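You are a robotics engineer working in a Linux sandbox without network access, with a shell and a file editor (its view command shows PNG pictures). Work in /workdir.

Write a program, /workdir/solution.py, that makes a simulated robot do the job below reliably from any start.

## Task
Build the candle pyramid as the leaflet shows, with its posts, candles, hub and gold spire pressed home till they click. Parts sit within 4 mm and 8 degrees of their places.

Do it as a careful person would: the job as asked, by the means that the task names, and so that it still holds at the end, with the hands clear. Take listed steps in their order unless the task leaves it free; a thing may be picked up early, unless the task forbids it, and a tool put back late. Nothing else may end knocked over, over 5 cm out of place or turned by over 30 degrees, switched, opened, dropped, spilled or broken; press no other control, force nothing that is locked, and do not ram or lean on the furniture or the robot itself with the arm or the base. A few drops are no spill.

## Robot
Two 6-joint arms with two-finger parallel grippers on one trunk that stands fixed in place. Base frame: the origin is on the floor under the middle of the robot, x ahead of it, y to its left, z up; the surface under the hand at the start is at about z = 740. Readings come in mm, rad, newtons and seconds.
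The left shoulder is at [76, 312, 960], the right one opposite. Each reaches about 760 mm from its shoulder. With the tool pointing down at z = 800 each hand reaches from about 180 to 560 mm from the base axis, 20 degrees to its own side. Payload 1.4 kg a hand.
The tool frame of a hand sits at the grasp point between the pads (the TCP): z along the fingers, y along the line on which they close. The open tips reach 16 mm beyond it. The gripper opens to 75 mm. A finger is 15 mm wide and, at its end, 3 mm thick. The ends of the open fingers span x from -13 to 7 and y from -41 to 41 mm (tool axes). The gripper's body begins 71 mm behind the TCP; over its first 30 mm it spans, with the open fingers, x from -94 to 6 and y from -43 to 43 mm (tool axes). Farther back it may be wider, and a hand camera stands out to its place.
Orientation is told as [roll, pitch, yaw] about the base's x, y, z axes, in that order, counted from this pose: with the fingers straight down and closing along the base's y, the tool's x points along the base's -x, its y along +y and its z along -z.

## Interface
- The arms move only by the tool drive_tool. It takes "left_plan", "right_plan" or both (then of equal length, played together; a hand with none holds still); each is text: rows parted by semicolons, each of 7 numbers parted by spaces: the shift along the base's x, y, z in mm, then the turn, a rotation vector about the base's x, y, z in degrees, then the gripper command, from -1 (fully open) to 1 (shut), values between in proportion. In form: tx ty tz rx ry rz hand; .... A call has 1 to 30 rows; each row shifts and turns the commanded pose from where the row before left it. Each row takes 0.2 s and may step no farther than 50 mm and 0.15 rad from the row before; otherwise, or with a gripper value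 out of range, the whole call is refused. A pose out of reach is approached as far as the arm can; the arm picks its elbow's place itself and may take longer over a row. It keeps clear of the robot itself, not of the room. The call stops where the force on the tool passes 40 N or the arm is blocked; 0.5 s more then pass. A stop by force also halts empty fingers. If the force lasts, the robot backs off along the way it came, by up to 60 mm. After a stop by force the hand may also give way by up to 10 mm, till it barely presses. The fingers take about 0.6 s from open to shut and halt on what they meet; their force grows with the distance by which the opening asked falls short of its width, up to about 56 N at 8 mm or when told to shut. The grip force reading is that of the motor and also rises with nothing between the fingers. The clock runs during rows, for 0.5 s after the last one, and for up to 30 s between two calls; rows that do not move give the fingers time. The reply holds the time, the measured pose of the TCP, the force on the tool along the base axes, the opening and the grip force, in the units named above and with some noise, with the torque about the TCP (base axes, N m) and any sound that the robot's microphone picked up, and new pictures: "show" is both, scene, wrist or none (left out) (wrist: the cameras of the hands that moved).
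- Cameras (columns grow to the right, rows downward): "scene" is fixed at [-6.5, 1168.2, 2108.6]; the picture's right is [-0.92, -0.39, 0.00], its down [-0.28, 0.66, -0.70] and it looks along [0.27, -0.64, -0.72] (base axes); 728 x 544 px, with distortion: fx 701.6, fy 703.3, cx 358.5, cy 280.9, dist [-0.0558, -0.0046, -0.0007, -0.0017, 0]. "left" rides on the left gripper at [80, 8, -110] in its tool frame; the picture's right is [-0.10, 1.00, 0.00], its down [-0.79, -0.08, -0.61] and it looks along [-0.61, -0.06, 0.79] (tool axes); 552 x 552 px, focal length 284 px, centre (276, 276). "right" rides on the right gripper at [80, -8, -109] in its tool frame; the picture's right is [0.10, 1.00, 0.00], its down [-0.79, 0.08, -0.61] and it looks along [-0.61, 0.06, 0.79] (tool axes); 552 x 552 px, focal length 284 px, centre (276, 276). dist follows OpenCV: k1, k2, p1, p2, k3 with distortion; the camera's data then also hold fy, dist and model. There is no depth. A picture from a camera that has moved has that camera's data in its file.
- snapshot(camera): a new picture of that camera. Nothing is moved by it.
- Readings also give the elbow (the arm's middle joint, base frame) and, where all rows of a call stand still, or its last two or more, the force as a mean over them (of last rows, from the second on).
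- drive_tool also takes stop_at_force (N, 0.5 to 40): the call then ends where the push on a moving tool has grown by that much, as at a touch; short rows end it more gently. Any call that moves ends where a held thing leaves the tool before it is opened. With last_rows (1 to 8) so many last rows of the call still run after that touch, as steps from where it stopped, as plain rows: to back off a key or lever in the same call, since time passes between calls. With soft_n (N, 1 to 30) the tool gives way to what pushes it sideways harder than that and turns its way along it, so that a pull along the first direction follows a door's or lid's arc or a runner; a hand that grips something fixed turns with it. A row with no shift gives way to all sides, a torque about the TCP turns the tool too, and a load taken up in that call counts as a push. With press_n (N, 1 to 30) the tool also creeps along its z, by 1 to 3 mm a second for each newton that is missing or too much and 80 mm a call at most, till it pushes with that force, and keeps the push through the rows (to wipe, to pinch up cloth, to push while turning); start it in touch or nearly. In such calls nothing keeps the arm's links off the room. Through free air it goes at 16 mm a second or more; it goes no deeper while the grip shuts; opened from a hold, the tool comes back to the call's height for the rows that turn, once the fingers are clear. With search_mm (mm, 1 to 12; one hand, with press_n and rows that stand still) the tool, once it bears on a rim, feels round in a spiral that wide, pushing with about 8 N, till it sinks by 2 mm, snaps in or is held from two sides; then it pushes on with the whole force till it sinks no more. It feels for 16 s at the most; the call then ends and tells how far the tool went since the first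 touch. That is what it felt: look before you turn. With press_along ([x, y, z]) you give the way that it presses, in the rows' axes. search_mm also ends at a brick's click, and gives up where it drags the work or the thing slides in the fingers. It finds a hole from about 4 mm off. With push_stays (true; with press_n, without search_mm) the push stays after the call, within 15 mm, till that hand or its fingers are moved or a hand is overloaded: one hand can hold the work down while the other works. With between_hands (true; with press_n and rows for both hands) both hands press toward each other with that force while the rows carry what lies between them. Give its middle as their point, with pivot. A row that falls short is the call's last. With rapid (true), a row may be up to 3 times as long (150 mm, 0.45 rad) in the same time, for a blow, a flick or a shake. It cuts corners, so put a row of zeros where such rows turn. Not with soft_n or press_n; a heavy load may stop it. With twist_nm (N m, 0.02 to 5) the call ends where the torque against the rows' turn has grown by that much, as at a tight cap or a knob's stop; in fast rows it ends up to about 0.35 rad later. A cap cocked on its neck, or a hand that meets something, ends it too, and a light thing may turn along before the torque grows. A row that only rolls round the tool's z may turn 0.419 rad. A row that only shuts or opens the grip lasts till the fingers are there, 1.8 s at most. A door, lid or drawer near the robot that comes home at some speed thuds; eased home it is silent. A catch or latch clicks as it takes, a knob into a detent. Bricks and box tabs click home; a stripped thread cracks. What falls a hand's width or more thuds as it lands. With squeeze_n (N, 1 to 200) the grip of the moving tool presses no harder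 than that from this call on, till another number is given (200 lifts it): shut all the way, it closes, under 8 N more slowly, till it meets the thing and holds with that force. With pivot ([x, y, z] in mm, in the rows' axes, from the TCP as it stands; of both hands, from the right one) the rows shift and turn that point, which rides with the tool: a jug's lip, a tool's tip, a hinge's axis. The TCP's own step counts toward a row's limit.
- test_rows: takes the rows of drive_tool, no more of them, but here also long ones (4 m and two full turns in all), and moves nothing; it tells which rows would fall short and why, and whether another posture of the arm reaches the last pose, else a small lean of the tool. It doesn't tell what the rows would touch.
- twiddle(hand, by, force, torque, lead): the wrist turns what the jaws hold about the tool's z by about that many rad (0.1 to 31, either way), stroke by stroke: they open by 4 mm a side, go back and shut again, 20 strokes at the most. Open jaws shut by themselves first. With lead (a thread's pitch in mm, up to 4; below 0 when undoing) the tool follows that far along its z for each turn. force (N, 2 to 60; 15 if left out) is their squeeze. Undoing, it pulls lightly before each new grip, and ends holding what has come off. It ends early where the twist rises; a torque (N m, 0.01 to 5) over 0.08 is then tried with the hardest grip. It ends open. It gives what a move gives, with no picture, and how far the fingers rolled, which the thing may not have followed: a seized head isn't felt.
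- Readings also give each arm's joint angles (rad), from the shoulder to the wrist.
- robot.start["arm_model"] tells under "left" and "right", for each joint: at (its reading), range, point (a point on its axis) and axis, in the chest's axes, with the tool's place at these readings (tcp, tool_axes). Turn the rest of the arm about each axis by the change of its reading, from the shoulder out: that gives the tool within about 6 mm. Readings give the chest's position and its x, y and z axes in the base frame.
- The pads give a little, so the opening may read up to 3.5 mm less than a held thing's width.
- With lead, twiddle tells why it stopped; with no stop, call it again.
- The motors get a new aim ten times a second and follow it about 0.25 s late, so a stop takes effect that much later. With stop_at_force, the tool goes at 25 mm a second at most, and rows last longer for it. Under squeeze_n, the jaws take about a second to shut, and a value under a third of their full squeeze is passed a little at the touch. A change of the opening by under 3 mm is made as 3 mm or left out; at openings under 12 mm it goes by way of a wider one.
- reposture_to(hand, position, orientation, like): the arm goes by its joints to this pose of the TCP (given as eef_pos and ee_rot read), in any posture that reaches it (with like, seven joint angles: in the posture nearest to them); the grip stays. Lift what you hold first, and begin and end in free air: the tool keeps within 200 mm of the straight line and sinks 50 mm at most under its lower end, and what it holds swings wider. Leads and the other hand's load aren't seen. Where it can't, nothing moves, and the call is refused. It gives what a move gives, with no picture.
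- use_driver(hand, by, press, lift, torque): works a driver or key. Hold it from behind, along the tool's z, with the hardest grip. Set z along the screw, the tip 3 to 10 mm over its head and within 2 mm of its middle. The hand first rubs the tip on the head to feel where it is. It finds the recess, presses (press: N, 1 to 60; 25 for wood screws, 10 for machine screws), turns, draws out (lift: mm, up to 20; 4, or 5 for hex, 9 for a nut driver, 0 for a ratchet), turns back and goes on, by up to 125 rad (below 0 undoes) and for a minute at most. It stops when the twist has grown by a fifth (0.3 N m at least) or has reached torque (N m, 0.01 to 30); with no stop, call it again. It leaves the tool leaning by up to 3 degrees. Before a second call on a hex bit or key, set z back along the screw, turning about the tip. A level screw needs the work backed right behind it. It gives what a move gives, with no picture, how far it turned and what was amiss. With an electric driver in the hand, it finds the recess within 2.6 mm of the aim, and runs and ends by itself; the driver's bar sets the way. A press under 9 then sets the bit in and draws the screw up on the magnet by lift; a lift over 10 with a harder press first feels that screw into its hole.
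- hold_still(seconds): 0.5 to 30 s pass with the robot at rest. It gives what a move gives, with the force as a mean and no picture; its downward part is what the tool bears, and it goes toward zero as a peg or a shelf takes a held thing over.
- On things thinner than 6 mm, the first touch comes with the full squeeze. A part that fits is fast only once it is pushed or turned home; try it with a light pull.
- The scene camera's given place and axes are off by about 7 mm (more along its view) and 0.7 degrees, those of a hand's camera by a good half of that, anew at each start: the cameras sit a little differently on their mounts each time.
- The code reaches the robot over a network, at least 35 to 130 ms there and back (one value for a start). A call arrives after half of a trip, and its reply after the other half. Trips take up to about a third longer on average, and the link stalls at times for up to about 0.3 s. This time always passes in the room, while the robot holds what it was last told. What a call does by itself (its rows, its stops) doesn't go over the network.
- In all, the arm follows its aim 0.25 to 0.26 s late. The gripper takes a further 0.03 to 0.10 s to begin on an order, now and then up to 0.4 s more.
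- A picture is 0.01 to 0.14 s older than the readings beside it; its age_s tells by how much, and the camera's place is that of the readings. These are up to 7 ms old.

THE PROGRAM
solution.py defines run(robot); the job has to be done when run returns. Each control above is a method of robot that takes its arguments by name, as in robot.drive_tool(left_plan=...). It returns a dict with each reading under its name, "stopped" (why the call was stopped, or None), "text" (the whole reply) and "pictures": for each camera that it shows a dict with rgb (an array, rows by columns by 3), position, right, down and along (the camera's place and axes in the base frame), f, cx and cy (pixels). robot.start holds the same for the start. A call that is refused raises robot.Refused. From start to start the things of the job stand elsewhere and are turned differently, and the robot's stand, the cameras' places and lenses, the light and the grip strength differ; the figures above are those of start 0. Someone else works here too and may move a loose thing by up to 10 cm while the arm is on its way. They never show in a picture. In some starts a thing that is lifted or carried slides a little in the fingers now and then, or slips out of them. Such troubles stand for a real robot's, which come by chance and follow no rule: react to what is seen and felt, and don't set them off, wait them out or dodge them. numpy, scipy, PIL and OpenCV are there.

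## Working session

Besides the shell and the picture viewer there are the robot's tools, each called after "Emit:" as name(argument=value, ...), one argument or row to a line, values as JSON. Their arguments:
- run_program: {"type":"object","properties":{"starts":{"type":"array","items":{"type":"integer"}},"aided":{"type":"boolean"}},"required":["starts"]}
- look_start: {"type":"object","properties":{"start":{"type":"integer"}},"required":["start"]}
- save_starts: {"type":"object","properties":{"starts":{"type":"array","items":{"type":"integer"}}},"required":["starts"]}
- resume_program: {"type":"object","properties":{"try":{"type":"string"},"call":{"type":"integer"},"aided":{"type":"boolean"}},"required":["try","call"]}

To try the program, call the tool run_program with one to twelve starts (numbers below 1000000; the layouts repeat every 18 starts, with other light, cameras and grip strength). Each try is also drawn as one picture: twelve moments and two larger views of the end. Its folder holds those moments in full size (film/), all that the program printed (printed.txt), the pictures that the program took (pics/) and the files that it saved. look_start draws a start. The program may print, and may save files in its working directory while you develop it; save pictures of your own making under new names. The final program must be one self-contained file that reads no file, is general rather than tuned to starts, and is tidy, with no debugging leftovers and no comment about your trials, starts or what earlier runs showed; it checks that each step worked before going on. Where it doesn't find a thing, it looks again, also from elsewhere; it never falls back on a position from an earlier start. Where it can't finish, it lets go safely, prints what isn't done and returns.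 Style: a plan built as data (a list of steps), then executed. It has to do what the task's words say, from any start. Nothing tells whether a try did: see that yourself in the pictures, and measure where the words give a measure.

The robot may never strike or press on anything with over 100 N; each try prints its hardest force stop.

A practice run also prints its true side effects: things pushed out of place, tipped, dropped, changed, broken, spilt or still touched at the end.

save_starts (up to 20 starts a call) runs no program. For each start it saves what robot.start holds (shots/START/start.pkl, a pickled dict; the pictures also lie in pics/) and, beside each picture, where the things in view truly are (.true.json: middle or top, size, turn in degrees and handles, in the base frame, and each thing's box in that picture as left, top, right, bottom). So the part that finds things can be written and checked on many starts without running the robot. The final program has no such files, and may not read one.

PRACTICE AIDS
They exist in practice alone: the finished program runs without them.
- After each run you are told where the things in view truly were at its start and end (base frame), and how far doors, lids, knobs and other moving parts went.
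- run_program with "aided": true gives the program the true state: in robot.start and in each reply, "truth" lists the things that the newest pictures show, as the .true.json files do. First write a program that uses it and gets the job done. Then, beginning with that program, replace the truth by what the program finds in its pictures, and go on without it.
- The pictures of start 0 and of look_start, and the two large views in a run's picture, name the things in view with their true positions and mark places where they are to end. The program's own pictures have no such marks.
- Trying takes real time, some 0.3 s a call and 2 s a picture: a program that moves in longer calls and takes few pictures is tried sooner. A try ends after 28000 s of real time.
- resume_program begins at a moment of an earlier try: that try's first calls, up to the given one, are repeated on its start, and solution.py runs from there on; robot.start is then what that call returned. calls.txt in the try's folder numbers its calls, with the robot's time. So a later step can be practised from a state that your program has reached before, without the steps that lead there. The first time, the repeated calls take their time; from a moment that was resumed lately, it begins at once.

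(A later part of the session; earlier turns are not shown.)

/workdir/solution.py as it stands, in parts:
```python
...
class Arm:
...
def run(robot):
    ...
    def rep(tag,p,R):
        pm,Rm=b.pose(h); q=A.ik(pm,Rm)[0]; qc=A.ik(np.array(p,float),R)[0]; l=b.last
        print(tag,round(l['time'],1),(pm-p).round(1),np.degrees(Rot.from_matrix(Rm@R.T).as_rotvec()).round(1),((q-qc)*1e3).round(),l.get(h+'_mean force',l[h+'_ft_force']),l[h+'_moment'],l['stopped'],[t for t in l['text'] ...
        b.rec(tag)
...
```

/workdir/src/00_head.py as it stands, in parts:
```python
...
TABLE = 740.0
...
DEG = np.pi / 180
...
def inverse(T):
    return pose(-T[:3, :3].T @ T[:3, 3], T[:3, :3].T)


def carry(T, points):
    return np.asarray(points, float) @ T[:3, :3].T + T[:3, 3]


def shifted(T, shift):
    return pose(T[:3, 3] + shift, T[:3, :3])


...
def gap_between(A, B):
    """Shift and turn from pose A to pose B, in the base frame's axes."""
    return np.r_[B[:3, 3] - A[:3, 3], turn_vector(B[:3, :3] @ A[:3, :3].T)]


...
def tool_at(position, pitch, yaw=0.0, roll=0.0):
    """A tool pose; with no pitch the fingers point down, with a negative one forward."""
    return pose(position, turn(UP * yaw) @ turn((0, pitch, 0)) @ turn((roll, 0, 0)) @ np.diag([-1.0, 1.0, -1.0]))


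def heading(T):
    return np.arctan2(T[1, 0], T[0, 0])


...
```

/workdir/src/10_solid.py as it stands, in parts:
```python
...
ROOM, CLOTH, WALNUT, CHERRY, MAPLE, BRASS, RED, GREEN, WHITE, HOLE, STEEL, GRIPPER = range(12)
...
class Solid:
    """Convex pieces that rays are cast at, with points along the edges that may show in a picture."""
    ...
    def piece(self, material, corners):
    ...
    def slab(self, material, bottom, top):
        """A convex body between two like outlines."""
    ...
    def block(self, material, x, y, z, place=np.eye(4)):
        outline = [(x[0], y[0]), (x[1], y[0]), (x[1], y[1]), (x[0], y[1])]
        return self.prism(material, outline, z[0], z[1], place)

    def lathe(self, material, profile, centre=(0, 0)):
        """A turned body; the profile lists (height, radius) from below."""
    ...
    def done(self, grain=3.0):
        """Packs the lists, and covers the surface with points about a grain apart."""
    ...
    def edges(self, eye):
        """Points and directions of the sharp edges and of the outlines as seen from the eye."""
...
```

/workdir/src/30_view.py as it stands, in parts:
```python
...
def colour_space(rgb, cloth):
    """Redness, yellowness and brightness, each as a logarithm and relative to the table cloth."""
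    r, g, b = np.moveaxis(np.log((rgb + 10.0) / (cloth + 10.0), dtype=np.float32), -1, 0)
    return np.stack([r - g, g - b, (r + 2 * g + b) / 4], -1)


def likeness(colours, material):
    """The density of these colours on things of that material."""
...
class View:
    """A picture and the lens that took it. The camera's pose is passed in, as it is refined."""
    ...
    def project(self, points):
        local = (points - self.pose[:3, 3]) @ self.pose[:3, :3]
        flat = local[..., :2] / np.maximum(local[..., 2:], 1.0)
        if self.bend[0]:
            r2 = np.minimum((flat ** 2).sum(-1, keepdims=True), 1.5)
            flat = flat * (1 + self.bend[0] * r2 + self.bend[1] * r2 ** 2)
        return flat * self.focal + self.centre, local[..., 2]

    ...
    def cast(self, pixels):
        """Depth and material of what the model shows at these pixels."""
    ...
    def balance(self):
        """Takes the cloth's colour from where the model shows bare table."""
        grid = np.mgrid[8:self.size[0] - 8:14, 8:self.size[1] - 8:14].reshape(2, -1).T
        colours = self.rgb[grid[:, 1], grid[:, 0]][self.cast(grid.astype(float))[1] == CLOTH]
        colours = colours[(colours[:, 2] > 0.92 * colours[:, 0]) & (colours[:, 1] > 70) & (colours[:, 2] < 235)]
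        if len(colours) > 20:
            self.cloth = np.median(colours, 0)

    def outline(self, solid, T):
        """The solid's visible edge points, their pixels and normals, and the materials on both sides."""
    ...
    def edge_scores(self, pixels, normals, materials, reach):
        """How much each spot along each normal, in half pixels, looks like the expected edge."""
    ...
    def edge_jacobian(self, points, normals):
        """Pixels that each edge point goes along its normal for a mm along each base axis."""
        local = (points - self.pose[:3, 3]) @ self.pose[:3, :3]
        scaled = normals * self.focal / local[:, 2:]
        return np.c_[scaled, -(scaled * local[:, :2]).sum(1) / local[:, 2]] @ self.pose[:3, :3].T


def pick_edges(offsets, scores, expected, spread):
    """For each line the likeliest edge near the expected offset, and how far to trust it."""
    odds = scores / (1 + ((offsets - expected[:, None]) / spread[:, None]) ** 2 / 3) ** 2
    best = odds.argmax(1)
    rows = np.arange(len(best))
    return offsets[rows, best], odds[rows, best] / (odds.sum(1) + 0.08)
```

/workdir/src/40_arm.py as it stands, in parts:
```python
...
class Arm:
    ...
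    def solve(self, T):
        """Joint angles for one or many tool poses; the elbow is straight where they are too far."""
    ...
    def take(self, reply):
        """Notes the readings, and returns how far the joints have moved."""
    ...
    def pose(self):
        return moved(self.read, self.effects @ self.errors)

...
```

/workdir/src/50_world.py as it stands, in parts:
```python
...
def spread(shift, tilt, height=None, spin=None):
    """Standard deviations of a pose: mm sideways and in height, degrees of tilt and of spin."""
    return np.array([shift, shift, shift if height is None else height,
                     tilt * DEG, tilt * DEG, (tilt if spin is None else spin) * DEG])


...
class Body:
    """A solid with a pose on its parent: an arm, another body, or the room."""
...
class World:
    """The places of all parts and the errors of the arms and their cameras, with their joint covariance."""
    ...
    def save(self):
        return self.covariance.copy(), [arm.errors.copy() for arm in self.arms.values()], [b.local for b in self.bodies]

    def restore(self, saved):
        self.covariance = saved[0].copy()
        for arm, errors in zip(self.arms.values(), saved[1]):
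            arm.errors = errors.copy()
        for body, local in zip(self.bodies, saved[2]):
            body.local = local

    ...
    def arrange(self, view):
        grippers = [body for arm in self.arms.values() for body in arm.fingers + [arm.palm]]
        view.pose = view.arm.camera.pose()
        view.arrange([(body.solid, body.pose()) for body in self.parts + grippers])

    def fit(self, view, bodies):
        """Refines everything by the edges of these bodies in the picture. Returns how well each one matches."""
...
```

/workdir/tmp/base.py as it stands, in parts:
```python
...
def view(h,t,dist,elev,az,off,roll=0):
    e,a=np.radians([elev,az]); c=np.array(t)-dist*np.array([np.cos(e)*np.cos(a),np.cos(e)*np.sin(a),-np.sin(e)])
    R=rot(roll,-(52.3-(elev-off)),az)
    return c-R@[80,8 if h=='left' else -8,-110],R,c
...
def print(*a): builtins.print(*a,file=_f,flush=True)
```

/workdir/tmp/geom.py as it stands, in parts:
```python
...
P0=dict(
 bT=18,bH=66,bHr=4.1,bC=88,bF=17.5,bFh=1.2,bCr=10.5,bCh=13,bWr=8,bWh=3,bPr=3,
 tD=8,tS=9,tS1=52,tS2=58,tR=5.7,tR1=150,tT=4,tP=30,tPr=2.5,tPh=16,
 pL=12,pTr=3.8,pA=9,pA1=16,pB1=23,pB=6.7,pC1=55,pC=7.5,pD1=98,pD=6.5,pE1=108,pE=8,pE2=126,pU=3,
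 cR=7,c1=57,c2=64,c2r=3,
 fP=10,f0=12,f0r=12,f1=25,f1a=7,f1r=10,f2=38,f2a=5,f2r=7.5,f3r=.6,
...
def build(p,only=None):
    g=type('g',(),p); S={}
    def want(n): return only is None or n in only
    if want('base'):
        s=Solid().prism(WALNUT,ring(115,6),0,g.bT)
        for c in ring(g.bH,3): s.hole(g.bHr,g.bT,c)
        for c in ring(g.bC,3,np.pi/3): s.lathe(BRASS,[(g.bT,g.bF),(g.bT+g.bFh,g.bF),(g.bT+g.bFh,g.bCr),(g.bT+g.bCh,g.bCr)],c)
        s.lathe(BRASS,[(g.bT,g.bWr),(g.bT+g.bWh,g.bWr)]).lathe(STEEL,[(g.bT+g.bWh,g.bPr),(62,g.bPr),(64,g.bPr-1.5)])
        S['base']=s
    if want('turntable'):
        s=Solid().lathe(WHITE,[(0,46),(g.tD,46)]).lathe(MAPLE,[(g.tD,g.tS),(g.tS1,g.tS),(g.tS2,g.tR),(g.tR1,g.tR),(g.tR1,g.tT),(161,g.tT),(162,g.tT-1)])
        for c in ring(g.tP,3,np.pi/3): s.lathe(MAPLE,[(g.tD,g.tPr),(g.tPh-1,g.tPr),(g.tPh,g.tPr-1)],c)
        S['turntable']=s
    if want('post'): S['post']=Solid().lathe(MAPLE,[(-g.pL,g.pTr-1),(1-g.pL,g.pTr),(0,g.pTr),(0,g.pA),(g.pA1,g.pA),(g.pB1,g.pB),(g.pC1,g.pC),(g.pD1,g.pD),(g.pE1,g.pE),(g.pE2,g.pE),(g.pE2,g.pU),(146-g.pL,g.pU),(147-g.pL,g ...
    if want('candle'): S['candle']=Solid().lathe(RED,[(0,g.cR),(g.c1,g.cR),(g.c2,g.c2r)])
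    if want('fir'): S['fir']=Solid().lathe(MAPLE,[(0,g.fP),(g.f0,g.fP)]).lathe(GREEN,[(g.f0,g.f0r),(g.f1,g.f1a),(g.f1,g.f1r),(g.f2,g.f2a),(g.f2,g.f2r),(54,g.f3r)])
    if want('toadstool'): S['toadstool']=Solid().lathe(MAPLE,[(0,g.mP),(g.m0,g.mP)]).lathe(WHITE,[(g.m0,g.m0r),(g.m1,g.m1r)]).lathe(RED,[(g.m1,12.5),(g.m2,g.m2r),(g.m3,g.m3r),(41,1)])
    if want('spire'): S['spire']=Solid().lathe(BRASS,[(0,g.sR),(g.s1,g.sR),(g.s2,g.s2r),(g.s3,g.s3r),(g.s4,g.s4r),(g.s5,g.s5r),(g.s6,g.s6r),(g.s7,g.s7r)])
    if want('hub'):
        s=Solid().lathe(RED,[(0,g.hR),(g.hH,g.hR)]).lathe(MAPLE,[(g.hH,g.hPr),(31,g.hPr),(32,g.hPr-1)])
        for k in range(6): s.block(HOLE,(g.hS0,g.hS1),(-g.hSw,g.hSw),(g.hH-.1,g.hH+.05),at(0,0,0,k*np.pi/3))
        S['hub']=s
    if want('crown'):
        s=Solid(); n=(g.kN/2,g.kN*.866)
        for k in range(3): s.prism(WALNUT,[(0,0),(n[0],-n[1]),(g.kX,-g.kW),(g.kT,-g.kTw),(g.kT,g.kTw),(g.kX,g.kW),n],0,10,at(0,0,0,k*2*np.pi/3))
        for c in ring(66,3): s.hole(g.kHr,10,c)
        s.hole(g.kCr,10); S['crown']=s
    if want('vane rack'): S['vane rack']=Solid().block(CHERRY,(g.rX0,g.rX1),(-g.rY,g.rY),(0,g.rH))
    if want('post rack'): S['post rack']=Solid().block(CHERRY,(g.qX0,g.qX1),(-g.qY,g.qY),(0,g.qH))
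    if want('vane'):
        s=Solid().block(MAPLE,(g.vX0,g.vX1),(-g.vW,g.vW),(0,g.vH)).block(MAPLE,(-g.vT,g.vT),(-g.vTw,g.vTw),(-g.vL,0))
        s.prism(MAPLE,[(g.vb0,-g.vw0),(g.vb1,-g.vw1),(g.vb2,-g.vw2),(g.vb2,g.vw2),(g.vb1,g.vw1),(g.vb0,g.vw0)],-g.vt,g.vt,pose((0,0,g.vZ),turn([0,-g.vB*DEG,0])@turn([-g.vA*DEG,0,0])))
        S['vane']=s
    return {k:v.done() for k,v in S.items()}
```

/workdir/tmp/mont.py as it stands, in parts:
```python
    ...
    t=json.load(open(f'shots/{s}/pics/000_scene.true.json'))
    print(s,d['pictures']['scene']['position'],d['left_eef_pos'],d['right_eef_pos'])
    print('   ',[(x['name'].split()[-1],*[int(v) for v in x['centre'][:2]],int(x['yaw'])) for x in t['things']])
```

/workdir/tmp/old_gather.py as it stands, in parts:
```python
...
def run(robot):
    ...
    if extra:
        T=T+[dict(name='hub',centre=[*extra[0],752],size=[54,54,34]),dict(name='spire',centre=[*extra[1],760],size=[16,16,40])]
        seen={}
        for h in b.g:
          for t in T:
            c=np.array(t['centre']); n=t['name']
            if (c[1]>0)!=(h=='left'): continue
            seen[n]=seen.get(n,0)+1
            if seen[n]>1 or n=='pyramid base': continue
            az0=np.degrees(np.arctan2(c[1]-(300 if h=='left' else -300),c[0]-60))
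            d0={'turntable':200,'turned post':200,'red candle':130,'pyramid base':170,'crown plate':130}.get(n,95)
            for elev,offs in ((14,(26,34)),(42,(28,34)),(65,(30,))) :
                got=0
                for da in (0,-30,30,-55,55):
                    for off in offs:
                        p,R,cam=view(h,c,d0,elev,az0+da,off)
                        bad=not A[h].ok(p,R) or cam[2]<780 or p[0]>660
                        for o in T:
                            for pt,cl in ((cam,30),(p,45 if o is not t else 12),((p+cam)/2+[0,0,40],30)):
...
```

```bash
cd /workdir; cat > src/55_find.py <<'E'


def unexplained(view):
    """At every second pixel, how much likelier its colour is on each material than on what the model shows."""
    rgb = cv2.GaussianBlur(view.rgb, (0, 0), 0.6)[::2, ::2]
    colours = colour_space(rgb, view.cloth)
    pixels = np.mgrid[0:view.size[0]:2, 0:view.size[1]:2].T.astype(float)
    shown = np.hstack([view.cast(row.reshape(-1, 2))[1] for row in np.array_split(pixels, 8)]).reshape(rgb.shape[:2])
    shown[shown == ROOM] = CLOTH
    like = {material: likeness(colours, material) + 0.03 for material in range(CLOTH, GRIPPER + 1)}
    near = {material: cv2.dilate(np.uint8(shown == material), np.ones((5, 5))) for material in np.unique(shown)}
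    known = np.max([like[material] * near[material] for material in near], 0)
    hidden = near.get(GRIPPER, 0)
    return {material: np.float32(np.clip(np.log(like[material] / known), -2, 2) * (1 - hidden)) for material in like}


def candidates(view, gains, solids, rests):
    """Poses on the table at which these (solid, pose) pairs would explain the picture, the best first."""
    eye, layout = view.pose[:3, 3], view.layout
    materials = np.concatenate([solid.materials for solid, _ in solids])
    skin = np.vstack([carry(T, solid.skin[::7]) for solid, T in solids])
    promise = np.max([gains[material] for material in set(materials) - {HOLE, STEEL}], 0)

    def on_table(pixels, height):
        rays = view.rays(pixels)
        return eye + rays * ((TABLE + height - eye[2]) / np.minimum(rays[:, 2:], -0.15))

    height = np.mean([carry(rest, skin)[:, 2].mean() for rest in rests])
    spots = on_table(2.0 * np.argwhere(cv2.erode(promise, np.ones((2, 2))) > 1)[:, ::-1], height)
    spots = spots[(abs(spots[:, 0] - 480) < 290) & (abs(spots[:, 1]) < 640)]
    cell = max(40, np.ptp(skin, axis=0).max() / 2.5)
    _, members, counts = np.unique(spots[:, :2] // cell, axis=0, return_inverse=True, return_counts=True)
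    found = []
    for index in np.flatnonzero(counts >= 5):
        spot = spots[members == index].mean(0)
        for rest in rests:
            T = shifted(rest, np.r_[spot[:2] - carry(rest, skin)[:, :2].mean(0), TABLE])
            pixels, depth = view.project(carry(T, skin))
            if depth.min() < 60:
                continue
            low, high = np.int32(pixels.min(0) // 2 - 5), np.int32(pixels.max(0) // 2 + 6)
            view.arrange([(solid, T @ local) for solid, local in solids])
            grid = np.mgrid[low[0]:high[0], low[1]:high[1]].T
            shown = view.cast(2.0 * grid.reshape(-1, 2))[1].reshape(grid.shape[:2])
            body = np.uint8(shown > CLOTH)
            rim = cv2.dilate(body, np.ones((5, 5))) - cv2.dilate(body, np.ones((3, 3)))
            play = int(0.4 * cell * view.focal[0] / depth.mean()) + 2
            size, corner = tuple(high - low + 2 * play), np.float32([[1, 0, play - low[0]], [0, 1, play - low[1]]])
            layers = [(gains[material], shown == material) for material in np.unique(shown[body > 0])]
            layers.append((-promise.clip(0) * min(2, 0.7 * body.sum() / max(rim.sum(), 1)), rim))
            score = sum(cv2.matchTemplate(cv2.warpAffine(gain, corner, size), np.float32(mask), cv2.TM_CCORR)
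                        for gain, mask in layers) / max(body.sum(), 12)
            _, best, _, place = cv2.minMaxLoc(score)
            middle = pixels.mean(0, keepdims=True)
            shift = on_table(middle + 2 * (np.array(place) - play), height) - on_table(middle, height)
            found.append((best, shifted(T, shift[0])))
    view.layout = layout
    return sorted((pair for pair in found if pair[0] > 0.35), key=lambda pair: -pair[0])
E
cat >> tmp/geom.py <<'E'
P0.update(gz0=16,gz1=4,gz2=-12,gz3=-32,gz4=-48,ga0=-4,ga1=-10,ga2=-19,ga3=-33,ga4=-52,gb0=5,gb1=6.5,gb2=6.5,gb3=6.5,gb4=6.5,gt0=2,gt1=4.5,gt2=8.5,gt3=15,gt4=20,gi1=0.1,gi2=.5,gi3=1,gi4=1.5)
def fingers(p):
    out=[]
    for sg in (1,-1):
        secs=[(p['gz%d'%k],p['ga%d'%k],p['gb%d'%k],p.get('gi%d'%k,0),p['gt%d'%k]) for k in range(5)]+[(-60,-94,7,2,24),(-68,-94,7,2,24)]
        secs=[np.array([(a,sg*i,z),(b,sg*i,z),(b,sg*t,z),(a,sg*min(t,i+max(2,(t-i)*(.6 if z>-50 else 1))),z)]) for z,a,b,i,t in secs]
        s=Solid()
        for k,(u,v) in enumerate(zip(secs,secs[1:])):
            (s.slab(GRIPPER,u,v) if k<3 else s.piece(GRIPPER,np.vstack([u,v])))
        out.append(s.done(4))
    return out
def palm():
    return Solid().block(GRIPPER,(-80,7),(-43,43),(-88,-62)).lathe(GRIPPER,[(-200,30),(-88,30)],(-44,0)).done(6)
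E
cat > tmp/off.py <<'E'
import pickle,sys,time,os,json
for f in ('src/00_head.py','src/10_solid.py','tmp/geom.py','src/30_view.py','src/40_arm.py','src/50_world.py','src/55_find.py'): exec(compile(open('/workdir/'+f).read(),f,'exec'))
np.set_printoptions(linewidth=220,suppress=True)
def cm(*comps):
    return [(np.float32(w/np.prod(s)/15.7),np.float32(m),np.float32(np.diag(1/np.array(s)))) for w,m,s in comps]
COLOUR_MODEL={ROOM:cm((1,(.05,.1,0),(.25,.3,.7))),CLOTH:cm((1,(0,0,-.1),(.04,.05,.35))),WALNUT:cm((1,(.38,.3,-.55),(.12,.12,.4))),CHERRY:cm((1,(.55,.5,-.35),(.15,.18,.4))),
 MAPLE:cm((1,(.2,.38,.05),(.07,.14,.35))),BRASS:cm((1,(.35,1,-.3),(.15,.35,.5))),RED:cm((1,(1.1,.1,-.7),(.3,.15,.4))),GREEN:cm((1,(-.5,.45,-.9),(.2,.2,.4))),
 WHITE:cm((1,(.08,.07,.4),(.04,.06,.2))),HOLE:cm((1,(.3,.15,-1.7),(.3,.2,.4))),STEEL:cm((1,(.15,.1,-.1),(.15,.15,.6))),GRIPPER:cm((1,(.04,0,-.9),(.06,.06,.45)))}
if os.path.exists('/workdir/tmp/colours.pkl'): COLOUR_MODEL.update(pickle.load(open('/workdir/tmp/colours.pkl','rb')))
if os.path.exists('/workdir/tmp/P.json'): P0.update(json.load(open('/workdir/tmp/P.json')))
FINGERS=fingers(P0); PALM=palm()
def tool_of(l,h):
    r,p,y=l[h+'_ee_rot']; return tool_at(l[h+'_eef_pos'],p,y,r)
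def draw(v,bodies,sc=2,flip=True):
    im=cv2.resize(v.rgb.astype('u1')[:,:,::-1],None,fx=sc,fy=sc,interpolation=cv2.INTER_CUBIC)
    for b in bodies:
        s,T=b if isinstance(b,tuple) else (b.solid,b.pose())
        for p in v.outline(s,T)[1]:
            q=((p+.5)*sc-.5)*16; cv2.circle(im,tuple(int(x) for x in q),int(6*min(sc,2)),(255,0,255),-1,cv2.LINE_AA,4)
    return im[::-1,::-1].copy() if flip else im
E
cat > tmp/u1.py <<'E'
exec(open('tmp/off.py').read())
ims=[]
for s in range(18):
    d=pickle.load(open(f'shots/{s}/start.pkl','rb')); w=World(d)
    for h,a in w.arms.items():
        v=View(d['pictures'][h]); v.arm=a; c0=a.camera.local
        q=w.fit(v,a.fingers); e=gap_between(c0,a.camera.local)
        print(s,h,[(round(x[0],2),x[1]) for x in q.values()],e[:3].round(1),(e[3:]/DEG).round(1),v.cloth)
        if s in (0,1): ims.append(draw(v,a.fingers)[250:700,250:850])
cv2.imwrite('tmp/a.png',np.vstack([np.hstack(ims[:2]),np.hstack(ims[2:])]))
E
time python tmp/u1.py
```

```text
0 left [(np.float64(0.53), 45), (np.float64(0.56), 48)] [ 5.3  1.7 -8.4] [-0.   0.1  0.1] [152. 166. 166.]
0 right [(np.float64(0.31), 46), (np.float64(0.65), 46)] [-3.6 -0.7  0.4] [-0.7 -0.9  0.5] [158. 172. 177.]
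1 left [(np.float64(0.58), 49), (np.float64(0.53), 45)] [ 5.1 -0.7 -3.7] [ 0.8 -0.6 -0.8] [159. 169. 171.]
1 right [(np.float64(0.31), 44), (np.float64(0.73), 46)] [ 11.7   0.2 -11.6] [-0.7 -0.4  0.4] [152. 162. 164.]
2 left [(np.float64(0.51), 46), (np.float64(0.52), 44)] [ 1.1 -0.2 -0.5] [ 0.1 -0.2  0.1] [147. 161. 164.]
2 right [(np.float64(0.44), 44), (np.float64(0.62), 49)] [ 2.9  2.3 -7.1] [-0.3 -0.5  0. ] [168.  172.5 171. ]
3 left [(np.float64(0.34), 48), (np.float64(0.26), 47)] [ 4.   1.9 -9.8] [ 0.9 -0.6 -0.8] [166. 186. 194.]
3 right [(np.float64(0.31), 47), (np.float64(0.74), 46)] [ 0.5 -1.9 -3.2] [-1.  -0.3  0.8] [175. 182. 179.]
4 left [(np.float64(0.2), 48), (np.float64(0.64), 48)] [-1.5  2.3 -5.1] [-1.3 -0.8  1. ] [154. 166. 167.]
4 right [(np.float64(0.42), 46), (np.float64(0.7), 47)] [  9.4  -1.4 -11.9] [-0.3 -0.2  0.2] [140. 152. 157.]
5 left [(np.float64(0.29), 50), (np.float64(0.54), 43)] [ 3.1  0.1 -5.9] [-0.5 -1.   0.3] [142. 154. 158.]
5 right [(np.float64(0.47), 46), (np.float64(0.66), 48)] [ 0.7 -0.7 -5.7] [-0.5 -0.6  0.3] [165. 170. 168.]
6 left [(np.float64(0.42), 46), (np.float64(0.59), 46)] [ 2.6 -0.5 -5.7] [-0.2 -0.4  0.3] [157. 179. 192.]
6 right [(np.float64(0.47), 47), (np.float64(0.61), 45)] [ 9.4  0.8 -7.3] [-0.2 -0.4  0.1] [123. 134. 139.]
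7 left [(np.float64(0.4), 47), (np.float64(0.58), 46)] [  3.6   1.1 -11.2] [-0.3  0.3  0.3] [143. 153. 156.]
7 right [(np.float64(0.46), 43), (np.float64(0.61), 47)] [ 4.5 -1.3 -7.6] [-0.7 -0.5  0.6] [161.  177.5 182.5]
8 left [(np.float64(0.43), 47), (np.float64(0.5), 48)] [ 1.1 -0.8 -2.1] [ 0.1 -0.5  0.1] [169. 180. 174.]
8 right [(np.float64(0.5), 43), (np.float64(0.56), 44)] [ 9.6 -4.  -6.9] [-0.1 -0.6 -0.1] [172.  180.5 177. ]
9 left [(np.float64(0.53), 49), (np.float64(0.62), 47)] [  5.7   0.7 -10.2] [-0.2 -0.4 -0. ] [161. 166. 163.]
9 right [(np.float64(0.35), 42), (np.float64(0.76), 44)] [  2.   -1.  -13.9] [-0.4 -0.2  0.3] [151. 167. 172.]
10 left [(np.float64(0.23), 49), (np.float64(0.53), 46)] [ 5.2 -2.6 -0.4] [-0.7 -0.5  0.5] [153. 164. 167.]
10 right [(np.float64(0.51), 44), (np.float64(0.65), 47)] [ 2.  -4.8 -2.2] [-0.4 -0.4  0.4] [146. 153. 154.]
11 left [(np.float64(0.41), 50), (np.float64(0.54), 47)] [ 5.3  0.5 -2.4] [-0.  -0.4  0.1] [178. 192. 191.]
11 right [(np.float64(0.51), 45), (np.float64(0.66), 46)] [ 9.1 -2.3 -6.4] [ 0.1 -0.9 -0. ] [170.  171.5 164. ]
12 left [(np.float64(0.25), 49), (np.float64(0.52), 43)] [-1.7  2.  -3. ] [ 0.  -0.9 -0. ] [152. 156. 156.]
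12 right [(np.float64(0.34), 48), (np.float64(0.7), 45)] [ 2.3  0.5 -3.9] [-0.7 -0.3  0.4] [135. 144. 154.]
13 left [(np.float64(0.44), 47), (np.float64(0.5), 46)] [ 2.1 -2.4  0.4] [ 0.1 -0.5  0.3] [153. 169. 181.]
13 right [(np.float64(0.29), 45), (np.float64(0.58), 48)] [  2.9   3.3 -10.6] [-0.5 -0.1  0.3] [161. 173. 179.]
14 left [(np.float64(0.36), 47), (np.float64(0.35), 45)] [ 4.   3.2 -6.7] [ 0.3 -0.4 -0.1] [158. 170. 173.]
14 right [(np.float64(0.26), 45), (np.float64(0.57), 48)] [ 5.4  1.4 -8. ] [-0.5 -0.7 -0.1] [152. 163. 164.]
15 left [(np.float64(0.55), 45), (np.float64(0.5), 46)] [ 8.4  0.6 -4.4] [ 0.5 -0.9 -0.5] [152. 168. 169.]
15 right [(np.float64(0.44), 46), (np.float64(0.57), 46)] [  1.   -1.2 -10.7] [-0.4 -0.5  0.4] [157. 174. 176.]
16 left [(np.float64(0.28), 49), (np.float64(0.55), 45)] [ 6.4  3.8 -6.8] [-0.8 -0.3  0.5] [144. 147. 143.]
16 right [(np.float64(0.31), 47), (np.float64(0.66), 48)] [ 7.1  3.2 -0.1] [-0.6 -0.3  0.6] [155. 161. 160.]
17 left [(np.float64(0.22), 44), (np.float64(0.58), 45)] [  3.4  -2.5 -13. ] [-0.2 -0.5  0.3] [147. 162. 164.]
17 right [(np.float64(0.5), 45), (np.float64(0.67), 44)] [  6.7  -0.6 -10.6] [-0.4 -0.4  0.3] [133. 143. 145.]
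real	0m0.900s
user	0m1.071s
sys	0m0.020s
```

View /workdir/tmp/a.png

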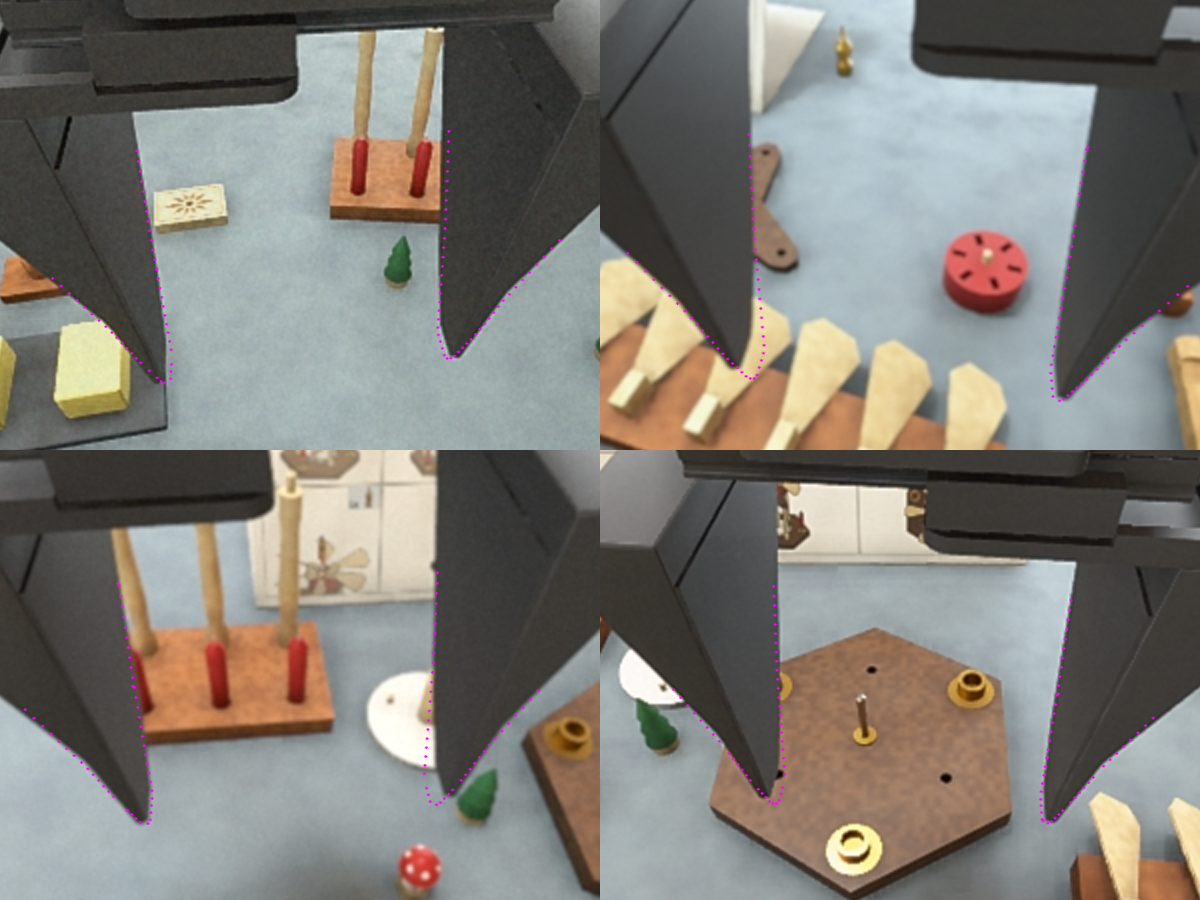

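```bash
cd /workdir; sed -i 's/CLOTH:cm((1,(0,0,-.1),(.04,.05,.35)))/CLOTH:cm((1,(0,0,-.1),(.04,.05,.35)),(.15,(.2,.2,0),(.35,.35,.7)))/' tmp/off.py
cat > tmp/bund.py <<'E'
exec(open('/workdir/tmp/off.py').read())
def measure(v,solid,T,reach=4,width=1.2):
    pts,px,n,m=v.outline(solid,T)
    if len(pts)<6: return None
    off,sc=v.edge_scores(px,n,m,reach); r,w=pick_edges(off,sc,np.zeros(len(pts)),np.full(len(pts),width))
    return pts,v.edge_jacobian(pts,n),r,w
def shape_jac(v,T,pts,g,solid,variants):
    eye=carry(inverse(T),v.pose[:3,3]); loc=carry(inverse(T),pts); gl=g@T[:3,:3]
    p0,t0=solid.edges(eye); i0=cKDTree(p0).query(loc)[1]; out={}
    for k,s in variants.items():
        p1,t1=s.edges(eye)
        if len(p1)==len(p0): d=p1[i0]-loc
        else: d=p1[cKDTree(np.c_[p1,5*t1]).query(np.c_[loc,5*t0[i0]])[1]]-loc
        out[k]=np.clip((gl*d).sum(1)/.01,-20,20)
    return out
E
cat > tmp/u2.py <<'E'
exec(open('tmp/bund.py').read())
keys=[k for k in P0 if k[0]=='g' and k[1]!='z' and k[2]<'4']; P1=dict(P0)
sets=[]
for s in range(18):
    d=pickle.load(open(f'shots/{s}/start.pkl','rb')); sets.append([d])
for r in ('006_start6','006_start8'):
    L=pickle.load(open(f'runs/{r}/log.pkl','rb')); sets[int(r[-1])]=[L[0]]+L[-6:-1]
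for it in range(8):
    FINGERS=fingers(P0); var={k:fingers({**P0,k:P0[k]+.01}) for k in keys}
    A=np.diag([1/(2. if k[1] in 'ab' else 1.)**2 for k in keys]); b=A@np.array([P1[k]-P0[k] for k in keys]); E=[];R=[];Q=[];ims=[]
    for L in sets:
        w=World(L[0])
        for h,a in w.arms.items():
            c0=a.camera.local; rows=[]
            for l in L:
                w.take(l); v=View(l['pictures'][h]); v.arm=a; q=w.fit(v,a.fingers); Q+=[x[0] for x in q.values()]
            if len(ims)<4: ims.append(draw(v,a.fingers,3)[500:1000,500:1200])
            for l in L:
                w.take(l); v=View(l['pictures'][h]); v.arm=a; w.arrange(v); v.balance(); Rt=a.pose()[:3,:3]
                for i,f in enumerate(a.fingers):
                    o=measure(v,f.solid,f.pose())
                    if o is None: continue
                    pts,g,r,ww=o; sj=shape_jac(v,f.pose(),pts,g,f.solid,{k:var[k][i] for k in keys})
                    rows.append((np.c_[np.array([sj[k] for k in keys]).T,-g@Rt,-np.cross(pts-v.pose[:3,3],g)@Rt],r,ww)); R.append(np.sqrt((ww*r*r).sum()/ww.sum()))
            J,r,ww=[np.concatenate(c) for c in zip(*rows)]; ww=ww/.7**2; n=len(keys); e=gap_between(c0,a.camera.local); E.append(e)
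            N=J.T@(J*ww[:,None]); y=J.T@(ww*r); Pi=np.diag(1/spread(3.,.4)**2); N[n:,n:]+=Pi; y[n:]-=Pi@e
            K=N[:n,n:]@np.linalg.inv(N[n:,n:]); A+=N[:n,:n]-K@N[n:,:n]; b+=y[:n]-K@y[n:]
    d=np.linalg.solve(A,b)
    for k,x in zip(keys,d): P0[k]+=x
    print(it,'rms',np.median(R).round(2),'q',np.percentile(Q,[5,50]).round(2),'mean',(np.mean(E,0)/spread(1,1)).round(1),'std',(np.std(E,0)/spread(1,1)).round(1))
print({k:round(float(P0[k]),1) for k in keys}); json.dump(P0,open('tmp/P.json','w'))
cv2.imwrite('tmp/a.png',np.vstack([np.hstack(ims[:2]),np.hstack(ims[2:])]))
E
time python tmp/u2.py
```

```text
0 rms 0.94 q [0.5 0.6] mean [ 4.7  0.  -6.1 -0.  -0.8  0. ] std [3.5 2.1 4.  0.4 0.4 0.4]
1 rms 0.63 q [0.63 0.72] mean [ 1.   0.1 -4.3  0.  -0.3  0. ] std [3.5 2.  4.1 0.2 0.2 0.2]
2 rms 0.39 q [0.69 0.79] mean [ 0.9 -0.  -2.3  0.  -0.1 -0.1] std [3.4 2.1 4.1 0.2 0.2 0.1]
3 rms 0.27 q [0.7 0.8] mean [ 1.3 -0.1 -1.   0.  -0.  -0.1] std [3.4 2.1 4.1 0.2 0.2 0.2]
4 rms 0.21 q [0.71 0.81] mean [ 1.5 -0.1 -0.6  0.  -0.  -0.1] std [3.4 2.1 4.1 0.2 0.2 0.1]
5 rms 0.21 q [0.72 0.81] mean [ 1.6 -0.1 -0.5  0.  -0.  -0.1] std [3.4 2.  4.1 0.2 0.2 0.1]
6 rms 0.21 q [0.71 0.81] mean [ 1.6 -0.1 -0.5  0.  -0.  -0.1] std [3.4 2.  4.1 0.2 0.2 0.1]
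7 rms 0.2 q [0.71 0.81] mean [ 1.6 -0.1 -0.4  0.  -0.  -0.1] std [3.4 2.  4.1 0.2 0.2 0.1]
{'ga0': -3.7, 'ga1': -14.8, 'ga2': -29.2, 'ga3': -46.7, 'gb0': 6.5, 'gb1': 6.5, 'gb2': 7.0, 'gb3': 7.0, 'gt0': 2.8, 'gt1': 4.9, 'gt2': 7.5, 'gt3': 16.0, 'gi1': -0.1, 'gi2': 0.8, 'gi3': 1.9}
real	0m15.073s
user	0m15.057s
sys	0m0.247s
```

View /workdir/tmp/a.png

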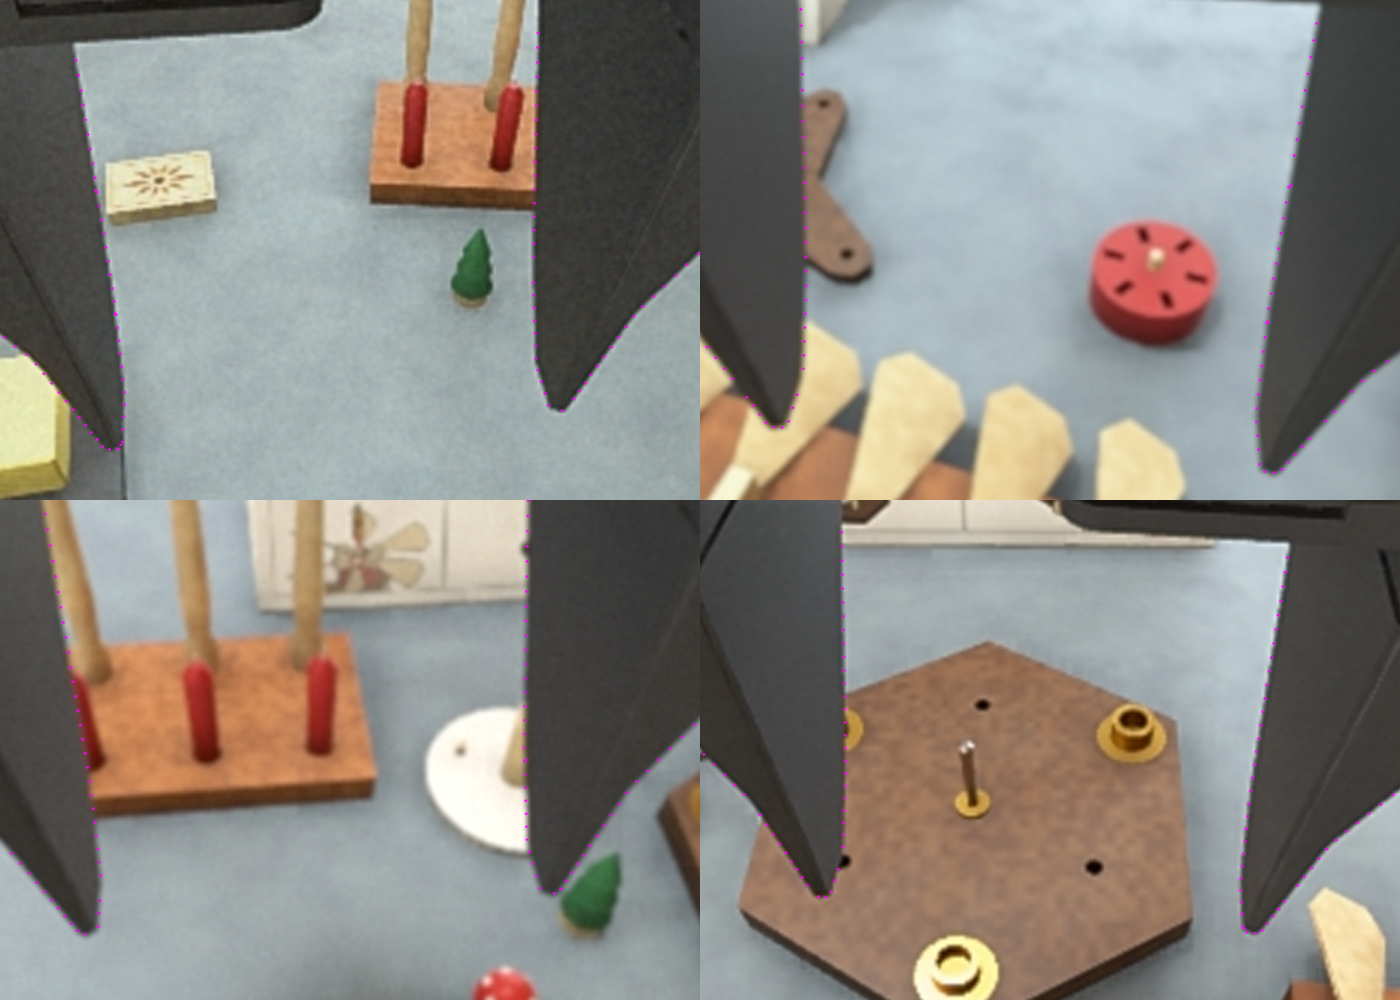

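```bash
cd /workdir; cat > tmp/rep.py <<'E'
exec(open('/workdir/tmp/bund.py').read())
NAMES={'pyramid base':'base','turntable':'turntable','little fir':'fir','little toadstool':'toadstool','crown plate':'crown','fan vane':'vane','turned post':'post','red candle':'candle'}
EXTRA={2:((507,-469),(606,-396)),6:((509,-484),(507,-424)),8:((572,-499),(638,-452))}
def truths(L):
    T={}
    for l in L:
        for t in l.get('truth',[]):
            if t['name'] in NAMES and not any(k[0]==t['name'] and np.hypot(*np.subtract(k[1][:2],t['centre'][:2]))<15 for k in T): T[t['name'],tuple(t['centre'])]=t
    return list(T.values())
def setup(L,S,start):
    w=World(L[0]); T=truths(L); w.prior={}
    def mk(n,P,sp,parent=None):
        b=w.add(Body(S[n],name=n)); w.put(b,parent,P,sp); w.parts.append(b); w.prior[b]=(P,sp); return b
    for t in T:
        n=NAMES[t['name']]; x,y,z=t['centre']; yaw=t['yaw']*DEG
        if n=='vane': mk(n,at(x,y,760,yaw)@at(-37,0,0),spread(2.5,2.5,2.5,1))
        elif n=='crown': mk(n,at(x,y,740,yaw+90*DEG),spread(10,.05,.05,4))
        else: mk(n,at(x,y,{'post':748+P0['pL'],'candle':746}.get(n,740),yaw+90*DEG),spread(.3,.05 if n not in('post','candle') else .3,.05 if n not in('post','candle') else .3,.3))
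    V=[b.pose() for b in w.parts if b.name=='vane']; Q=[b.pose() for b in w.parts if b.name in('post','candle')]
    if len(V)==6: mk('vane rack',at(*np.mean(V,0)[:2,3],740,heading(V[0])),spread(5,.05,.05,.5))
    if len(Q)==6: mk('post rack',at(*np.mean(Q,0)[:2,3],740,heading(Q[0])),spread(3,.05,.05,.5))
    if start in EXTRA:
        mk('hub',at(*EXTRA[start][0],740),spread(6,.05,.05,20)); mk('spire',at(*EXTRA[start][1],740),spread(6,.05,.05,.1))
    return w
def replay(run,S,verbose=False,w0=None):
    L=pickle.load(open(f'/workdir/runs/{run}/log.pkl','rb')); w=setup(L,S,int(run.split('start')[1])); out=[]
    if w0 is not None:
        for h in HANDS: w.arms[h].errors=w0.arms[h].errors*(np.arange(len(ARM_ERRORS))>5)
        for b,b0 in zip(w.bodies,w0.bodies): b.local=b0.local
        for h in HANDS: s=w.arms[h].states; w.covariance[s.start+6:s.stop,s.start+6:s.stop]*=.05
    for i,l in enumerate(L):
        if 'left_eef_pos' not in l: continue
        w.take(l)
        for h in HANDS:
            if h not in l['pictures']: continue
            a=w.arms[h]; v=View(l['pictures'][h]); v.arm=a
            if i==0: w.fit(v,a.fingers)
            sv=w.save(); t0=time.time(); q=w.fit(v,w.parts)
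            good=[b for b in q if q[b][0]>.3]
            if len(good)<len(q): w.restore(sv); w.fit(v,good)
            if verbose: print(i,h,' '.join('%s %.2f/%d'%(b.name[:6],*q[b]) for b in q),round(time.time()-t0,1))
            out.append((i,v,v.pose.copy(),[b for b in q if q[b][0]>.2],[(b.solid,b.pose()) for ar in w.arms.values() for b in ar.fingers+[ar.palm]]))
    return w,out
def show(w,o,sc=1.5):
    i,v,T,bs,gr=o; v.pose=T; v.arrange([(b.solid,b.pose()) for b in w.parts]+gr); im=draw(v,w.parts,sc); cv2.putText(im,str(i),(4,int(260*sc)),0,.6,(0,255,255),2); return im[int(240*sc):]
E
cat > tmp/u3.py <<'E'
exec(open('tmp/rep.py').read())
S=build(P0); w,out=replay('006_start6',S,True)
ims=[show(w,o) for o in out if o[0] in (5,20,44,47,56,71,77,89)]
cv2.imwrite('tmp/a.png',np.vstack([np.hstack(ims[k:k+2]) for k in (0,2,4,6)]))
E
time python tmp/u3.py | cut -c1-200
```

```text
0 left base 0.81/69 turnta 0.70/53 fir 0.87/26 toadst 0.82/27 candle 0.70/29 0.1
0 right base 0.70/185 crown 0.82/45 vane 0.67/53 vane 0.64/56 vane 0.67/57 vane 0.69/40 vane 0.71/51 vane 0.75/34 vane r 0.66/106 hub 0.66/68 spire 0.83/18 0.1
5 left base 0.71/85 turnta 0.80/164 post 0.66/118 0.1
8 left base 0.64/177 turnta 0.76/139 crown 0.87/51 hub 0.68/25 spire 0.69/16 0.1
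11 left base 0.78/103 turnta 0.84/191 post 0.64/103 0.1
14 left base 0.72/195 turnta 0.76/185 crown 0.84/71 vane 0.63/16 vane 0.64/17 vane 0.66/13 hub 0.79/29 spire 0.76/18 0.1
17 left turnta 0.65/140 fir 0.73/57 post 0.65/97 candle 0.57/60 post 0.60/89 candle 0.59/41 0.1
20 left turnta 0.66/165 fir 0.79/50 fir 0.49/34 post 0.52/69 candle 0.45/66 post 0.65/33 candle 0.48/60 0.1
23 left base 0.76/48 turnta 0.74/133 fir 0.70/50 fir 0.71/17 post 0.52/71 candle 0.57/66 post 0.61/14 candle 0.57/38 0.1
26 left fir 0.73/45 post 0.65/86 candle 0.63/64 post 0.57/28 candle 0.62/41 0.1
29 left base 0.87/29 turnta 0.73/185 fir 0.79/12 post 0.65/87 candle 0.59/66 candle 0.47/48 0.1
32 left base 0.52/124 turnta 0.65/170 toadst 0.53/72 vane 0.65/20 hub 0.50/14 spire 0.44/10 0.1
35 left post 0.66/106 candle 0.70/24 post 0.68/106 candle 0.41/21 0.1
38 left post 0.65/117 candle 0.75/28 post 0.60/120 candle 0.42/40 0.1
41 left post 0.69/124 candle 0.58/23 post 0.70/116 candle 0.26/17 0.1
44 left turnta 0.67/40 post 0.73/118 candle 0.60/25 post 0.71/109 candle 0.28/55 0.1
47 left turnta 0.59/21 post 0.64/113 candle 0.57/59 post 0.67/121 candle 0.49/62 0.1
50 left base 0.71/54 turnta 0.69/202 post 0.61/105 candle 0.59/63 post 0.69/78 candle 0.37/64 0.1
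53 left base 0.79/68 turnta 0.75/134 fir 0.86/26 fir 0.82/35 toadst 0.75/39 post 0.79/46 candle 0.66/31 post 0.79/46 candle 0.67/27 0.1
56 right crown 0.61/88 0.0
59 right crown 0.62/128 0.0
62 right crown 0.64/81 0.0
65 right base 0.55/111 turnta 0.44/70 crown 0.43/43 vane 0.43/60 vane 0.47/24 vane 0.35/10 post 0.48/61 post 0.62/30 vane r 0.34/15 0.1
68 right base 0.59/99 crown 0.39/23 vane 0.52/37 vane 0.38/39 vane 0.60/16 vane 0.61/11 vane r 0.45/18 0.1
71 right base 0.54/56 crown 0.54/105 vane 0.52/56 vane 0.38/43 vane 0.60/51 vane 0.61/41 vane 0.55/24 vane 0.63/19 vane r 0.04/31 hub 0.71/26 spire 0.74/29 0.2
74 right hub 0.58/180 spire 0.59/36 0.0
77 right hub 0.61/183 0.0
80 right hub 0.60/178 spire 0.67/22 0.1
83 right hub 0.65/71 spire 0.61/53 0.0
86 right crown 0.62/18 hub 0.66/180 spire 0.64/50 0.1
89 right hub 0.68/186 spire 0.67/53 0.0
92 right crown 0.49/26 hub 0.65/173 spire 0.68/42 0.1
95 right base 0.70/134 crown 0.78/98 vane 0.62/76 vane 0.60/78 vane 0.61/66 vane 0.61/62 vane 0.62/54 vane 0.63/37 vane r 0.42/47 hub 0.28/88 spire 0.70/23 0.2
98 left base 0.72/198 turnta 0.77/67 fir 0.81/17 fir 0.86/16 toadst 0.78/30 post 0.75/55 candle 0.68/29 post 0.71/49 candle 0.63/26 0.1
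98 right base 0.76/272 turnta 0.65/49 crown 0.81/91 vane 0.67/65 vane 0.66/54 vane 0.62/38 vane 0.64/42 vane 0.71/58 vane 0.67/55 vane r 0.62/117 hub 0.13/88 spire 0.83/15 0.2
99 left base 0.70/198 turnta 0.76/72 fir 0.87/21 fir 0.80/17 toadst 0.72/28 post 0.72/49 candle 0.57/29 0.1
99 right base 0.75/271 turnta 0.56/51 crown 0.81/93 vane 0.66/65 vane 0.70/49 vane 0.62/44 vane 0.64/39 vane 0.69/50 vane 0.66/55 vane r 0.60/118 hub 0.15/90 spire 0.86/17 0.2
100 left base 0.71/189 turnta 0.79/103 fir 0.86/24 fir 0.78/17 toadst 0.71/30 candle 0.60/20 post 0.72/52 candle 0.60/27 0.1
100 right base 0.75/276 turnta 0.60/49 crown 0.81/99 vane 0.68/61 vane 0.66/49 vane 0.64/49 vane 0.63/46 vane 0.71/54 vane 0.70/57 vane r 0.63/117 hub 0.15/89 spire 0.83/19 0.2
101 left base 0.72/185 turnta 0.80/134 fir 0.89/22 fir 0.84/18 toadst 0.75/31 candle 0.61/29 0.1
101 right base 0.75/271 turnta 0.59/53 crown 0.81/94 vane 0.66/63 vane 0.67/49 vane 0.62/48 vane 0.60/42 vane 0.71/51 vane 0.65/57 vane r 0.63/117 hub 0.12/95 spire 0.81/20 0.2
102 left base 0.73/186 turnta 0.81/136 fir 0.84/23 fir 0.85/17 toadst 0.73/31 post 0.59/28 candle 0.61/29 candle 0.58/19 0.1
102 right base 0.75/274 turnta 0.59/51 crown 0.80/91 vane 0.67/61 vane 0.67/47 vane 0.64/47 vane 0.62/42 vane 0.69/51 vane 0.63/57 vane r 0.62/118 hub 0.13/94 spire 0.82/21 0.2
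103 left base 0.73/187 turnta 0.80/137 fir 0.84/22 fir 0.77/18 toadst 0.77/32 post 0.71/45 candle 0.63/29 candle 0.59/26 0.1
103 right base 0.76/267 turnta 0.59/51 crown 0.81/84 vane 0.65/59 vane 0.66/50 vane 0.65/45 vane 0.62/43 vane 0.69/52 vane 0.64/56 vane r 0.63/119 hub 0.13/89 spire 0.79/19 0.2
real	0m5.387s
user	0m9.916s
sys	0m0.195s
```

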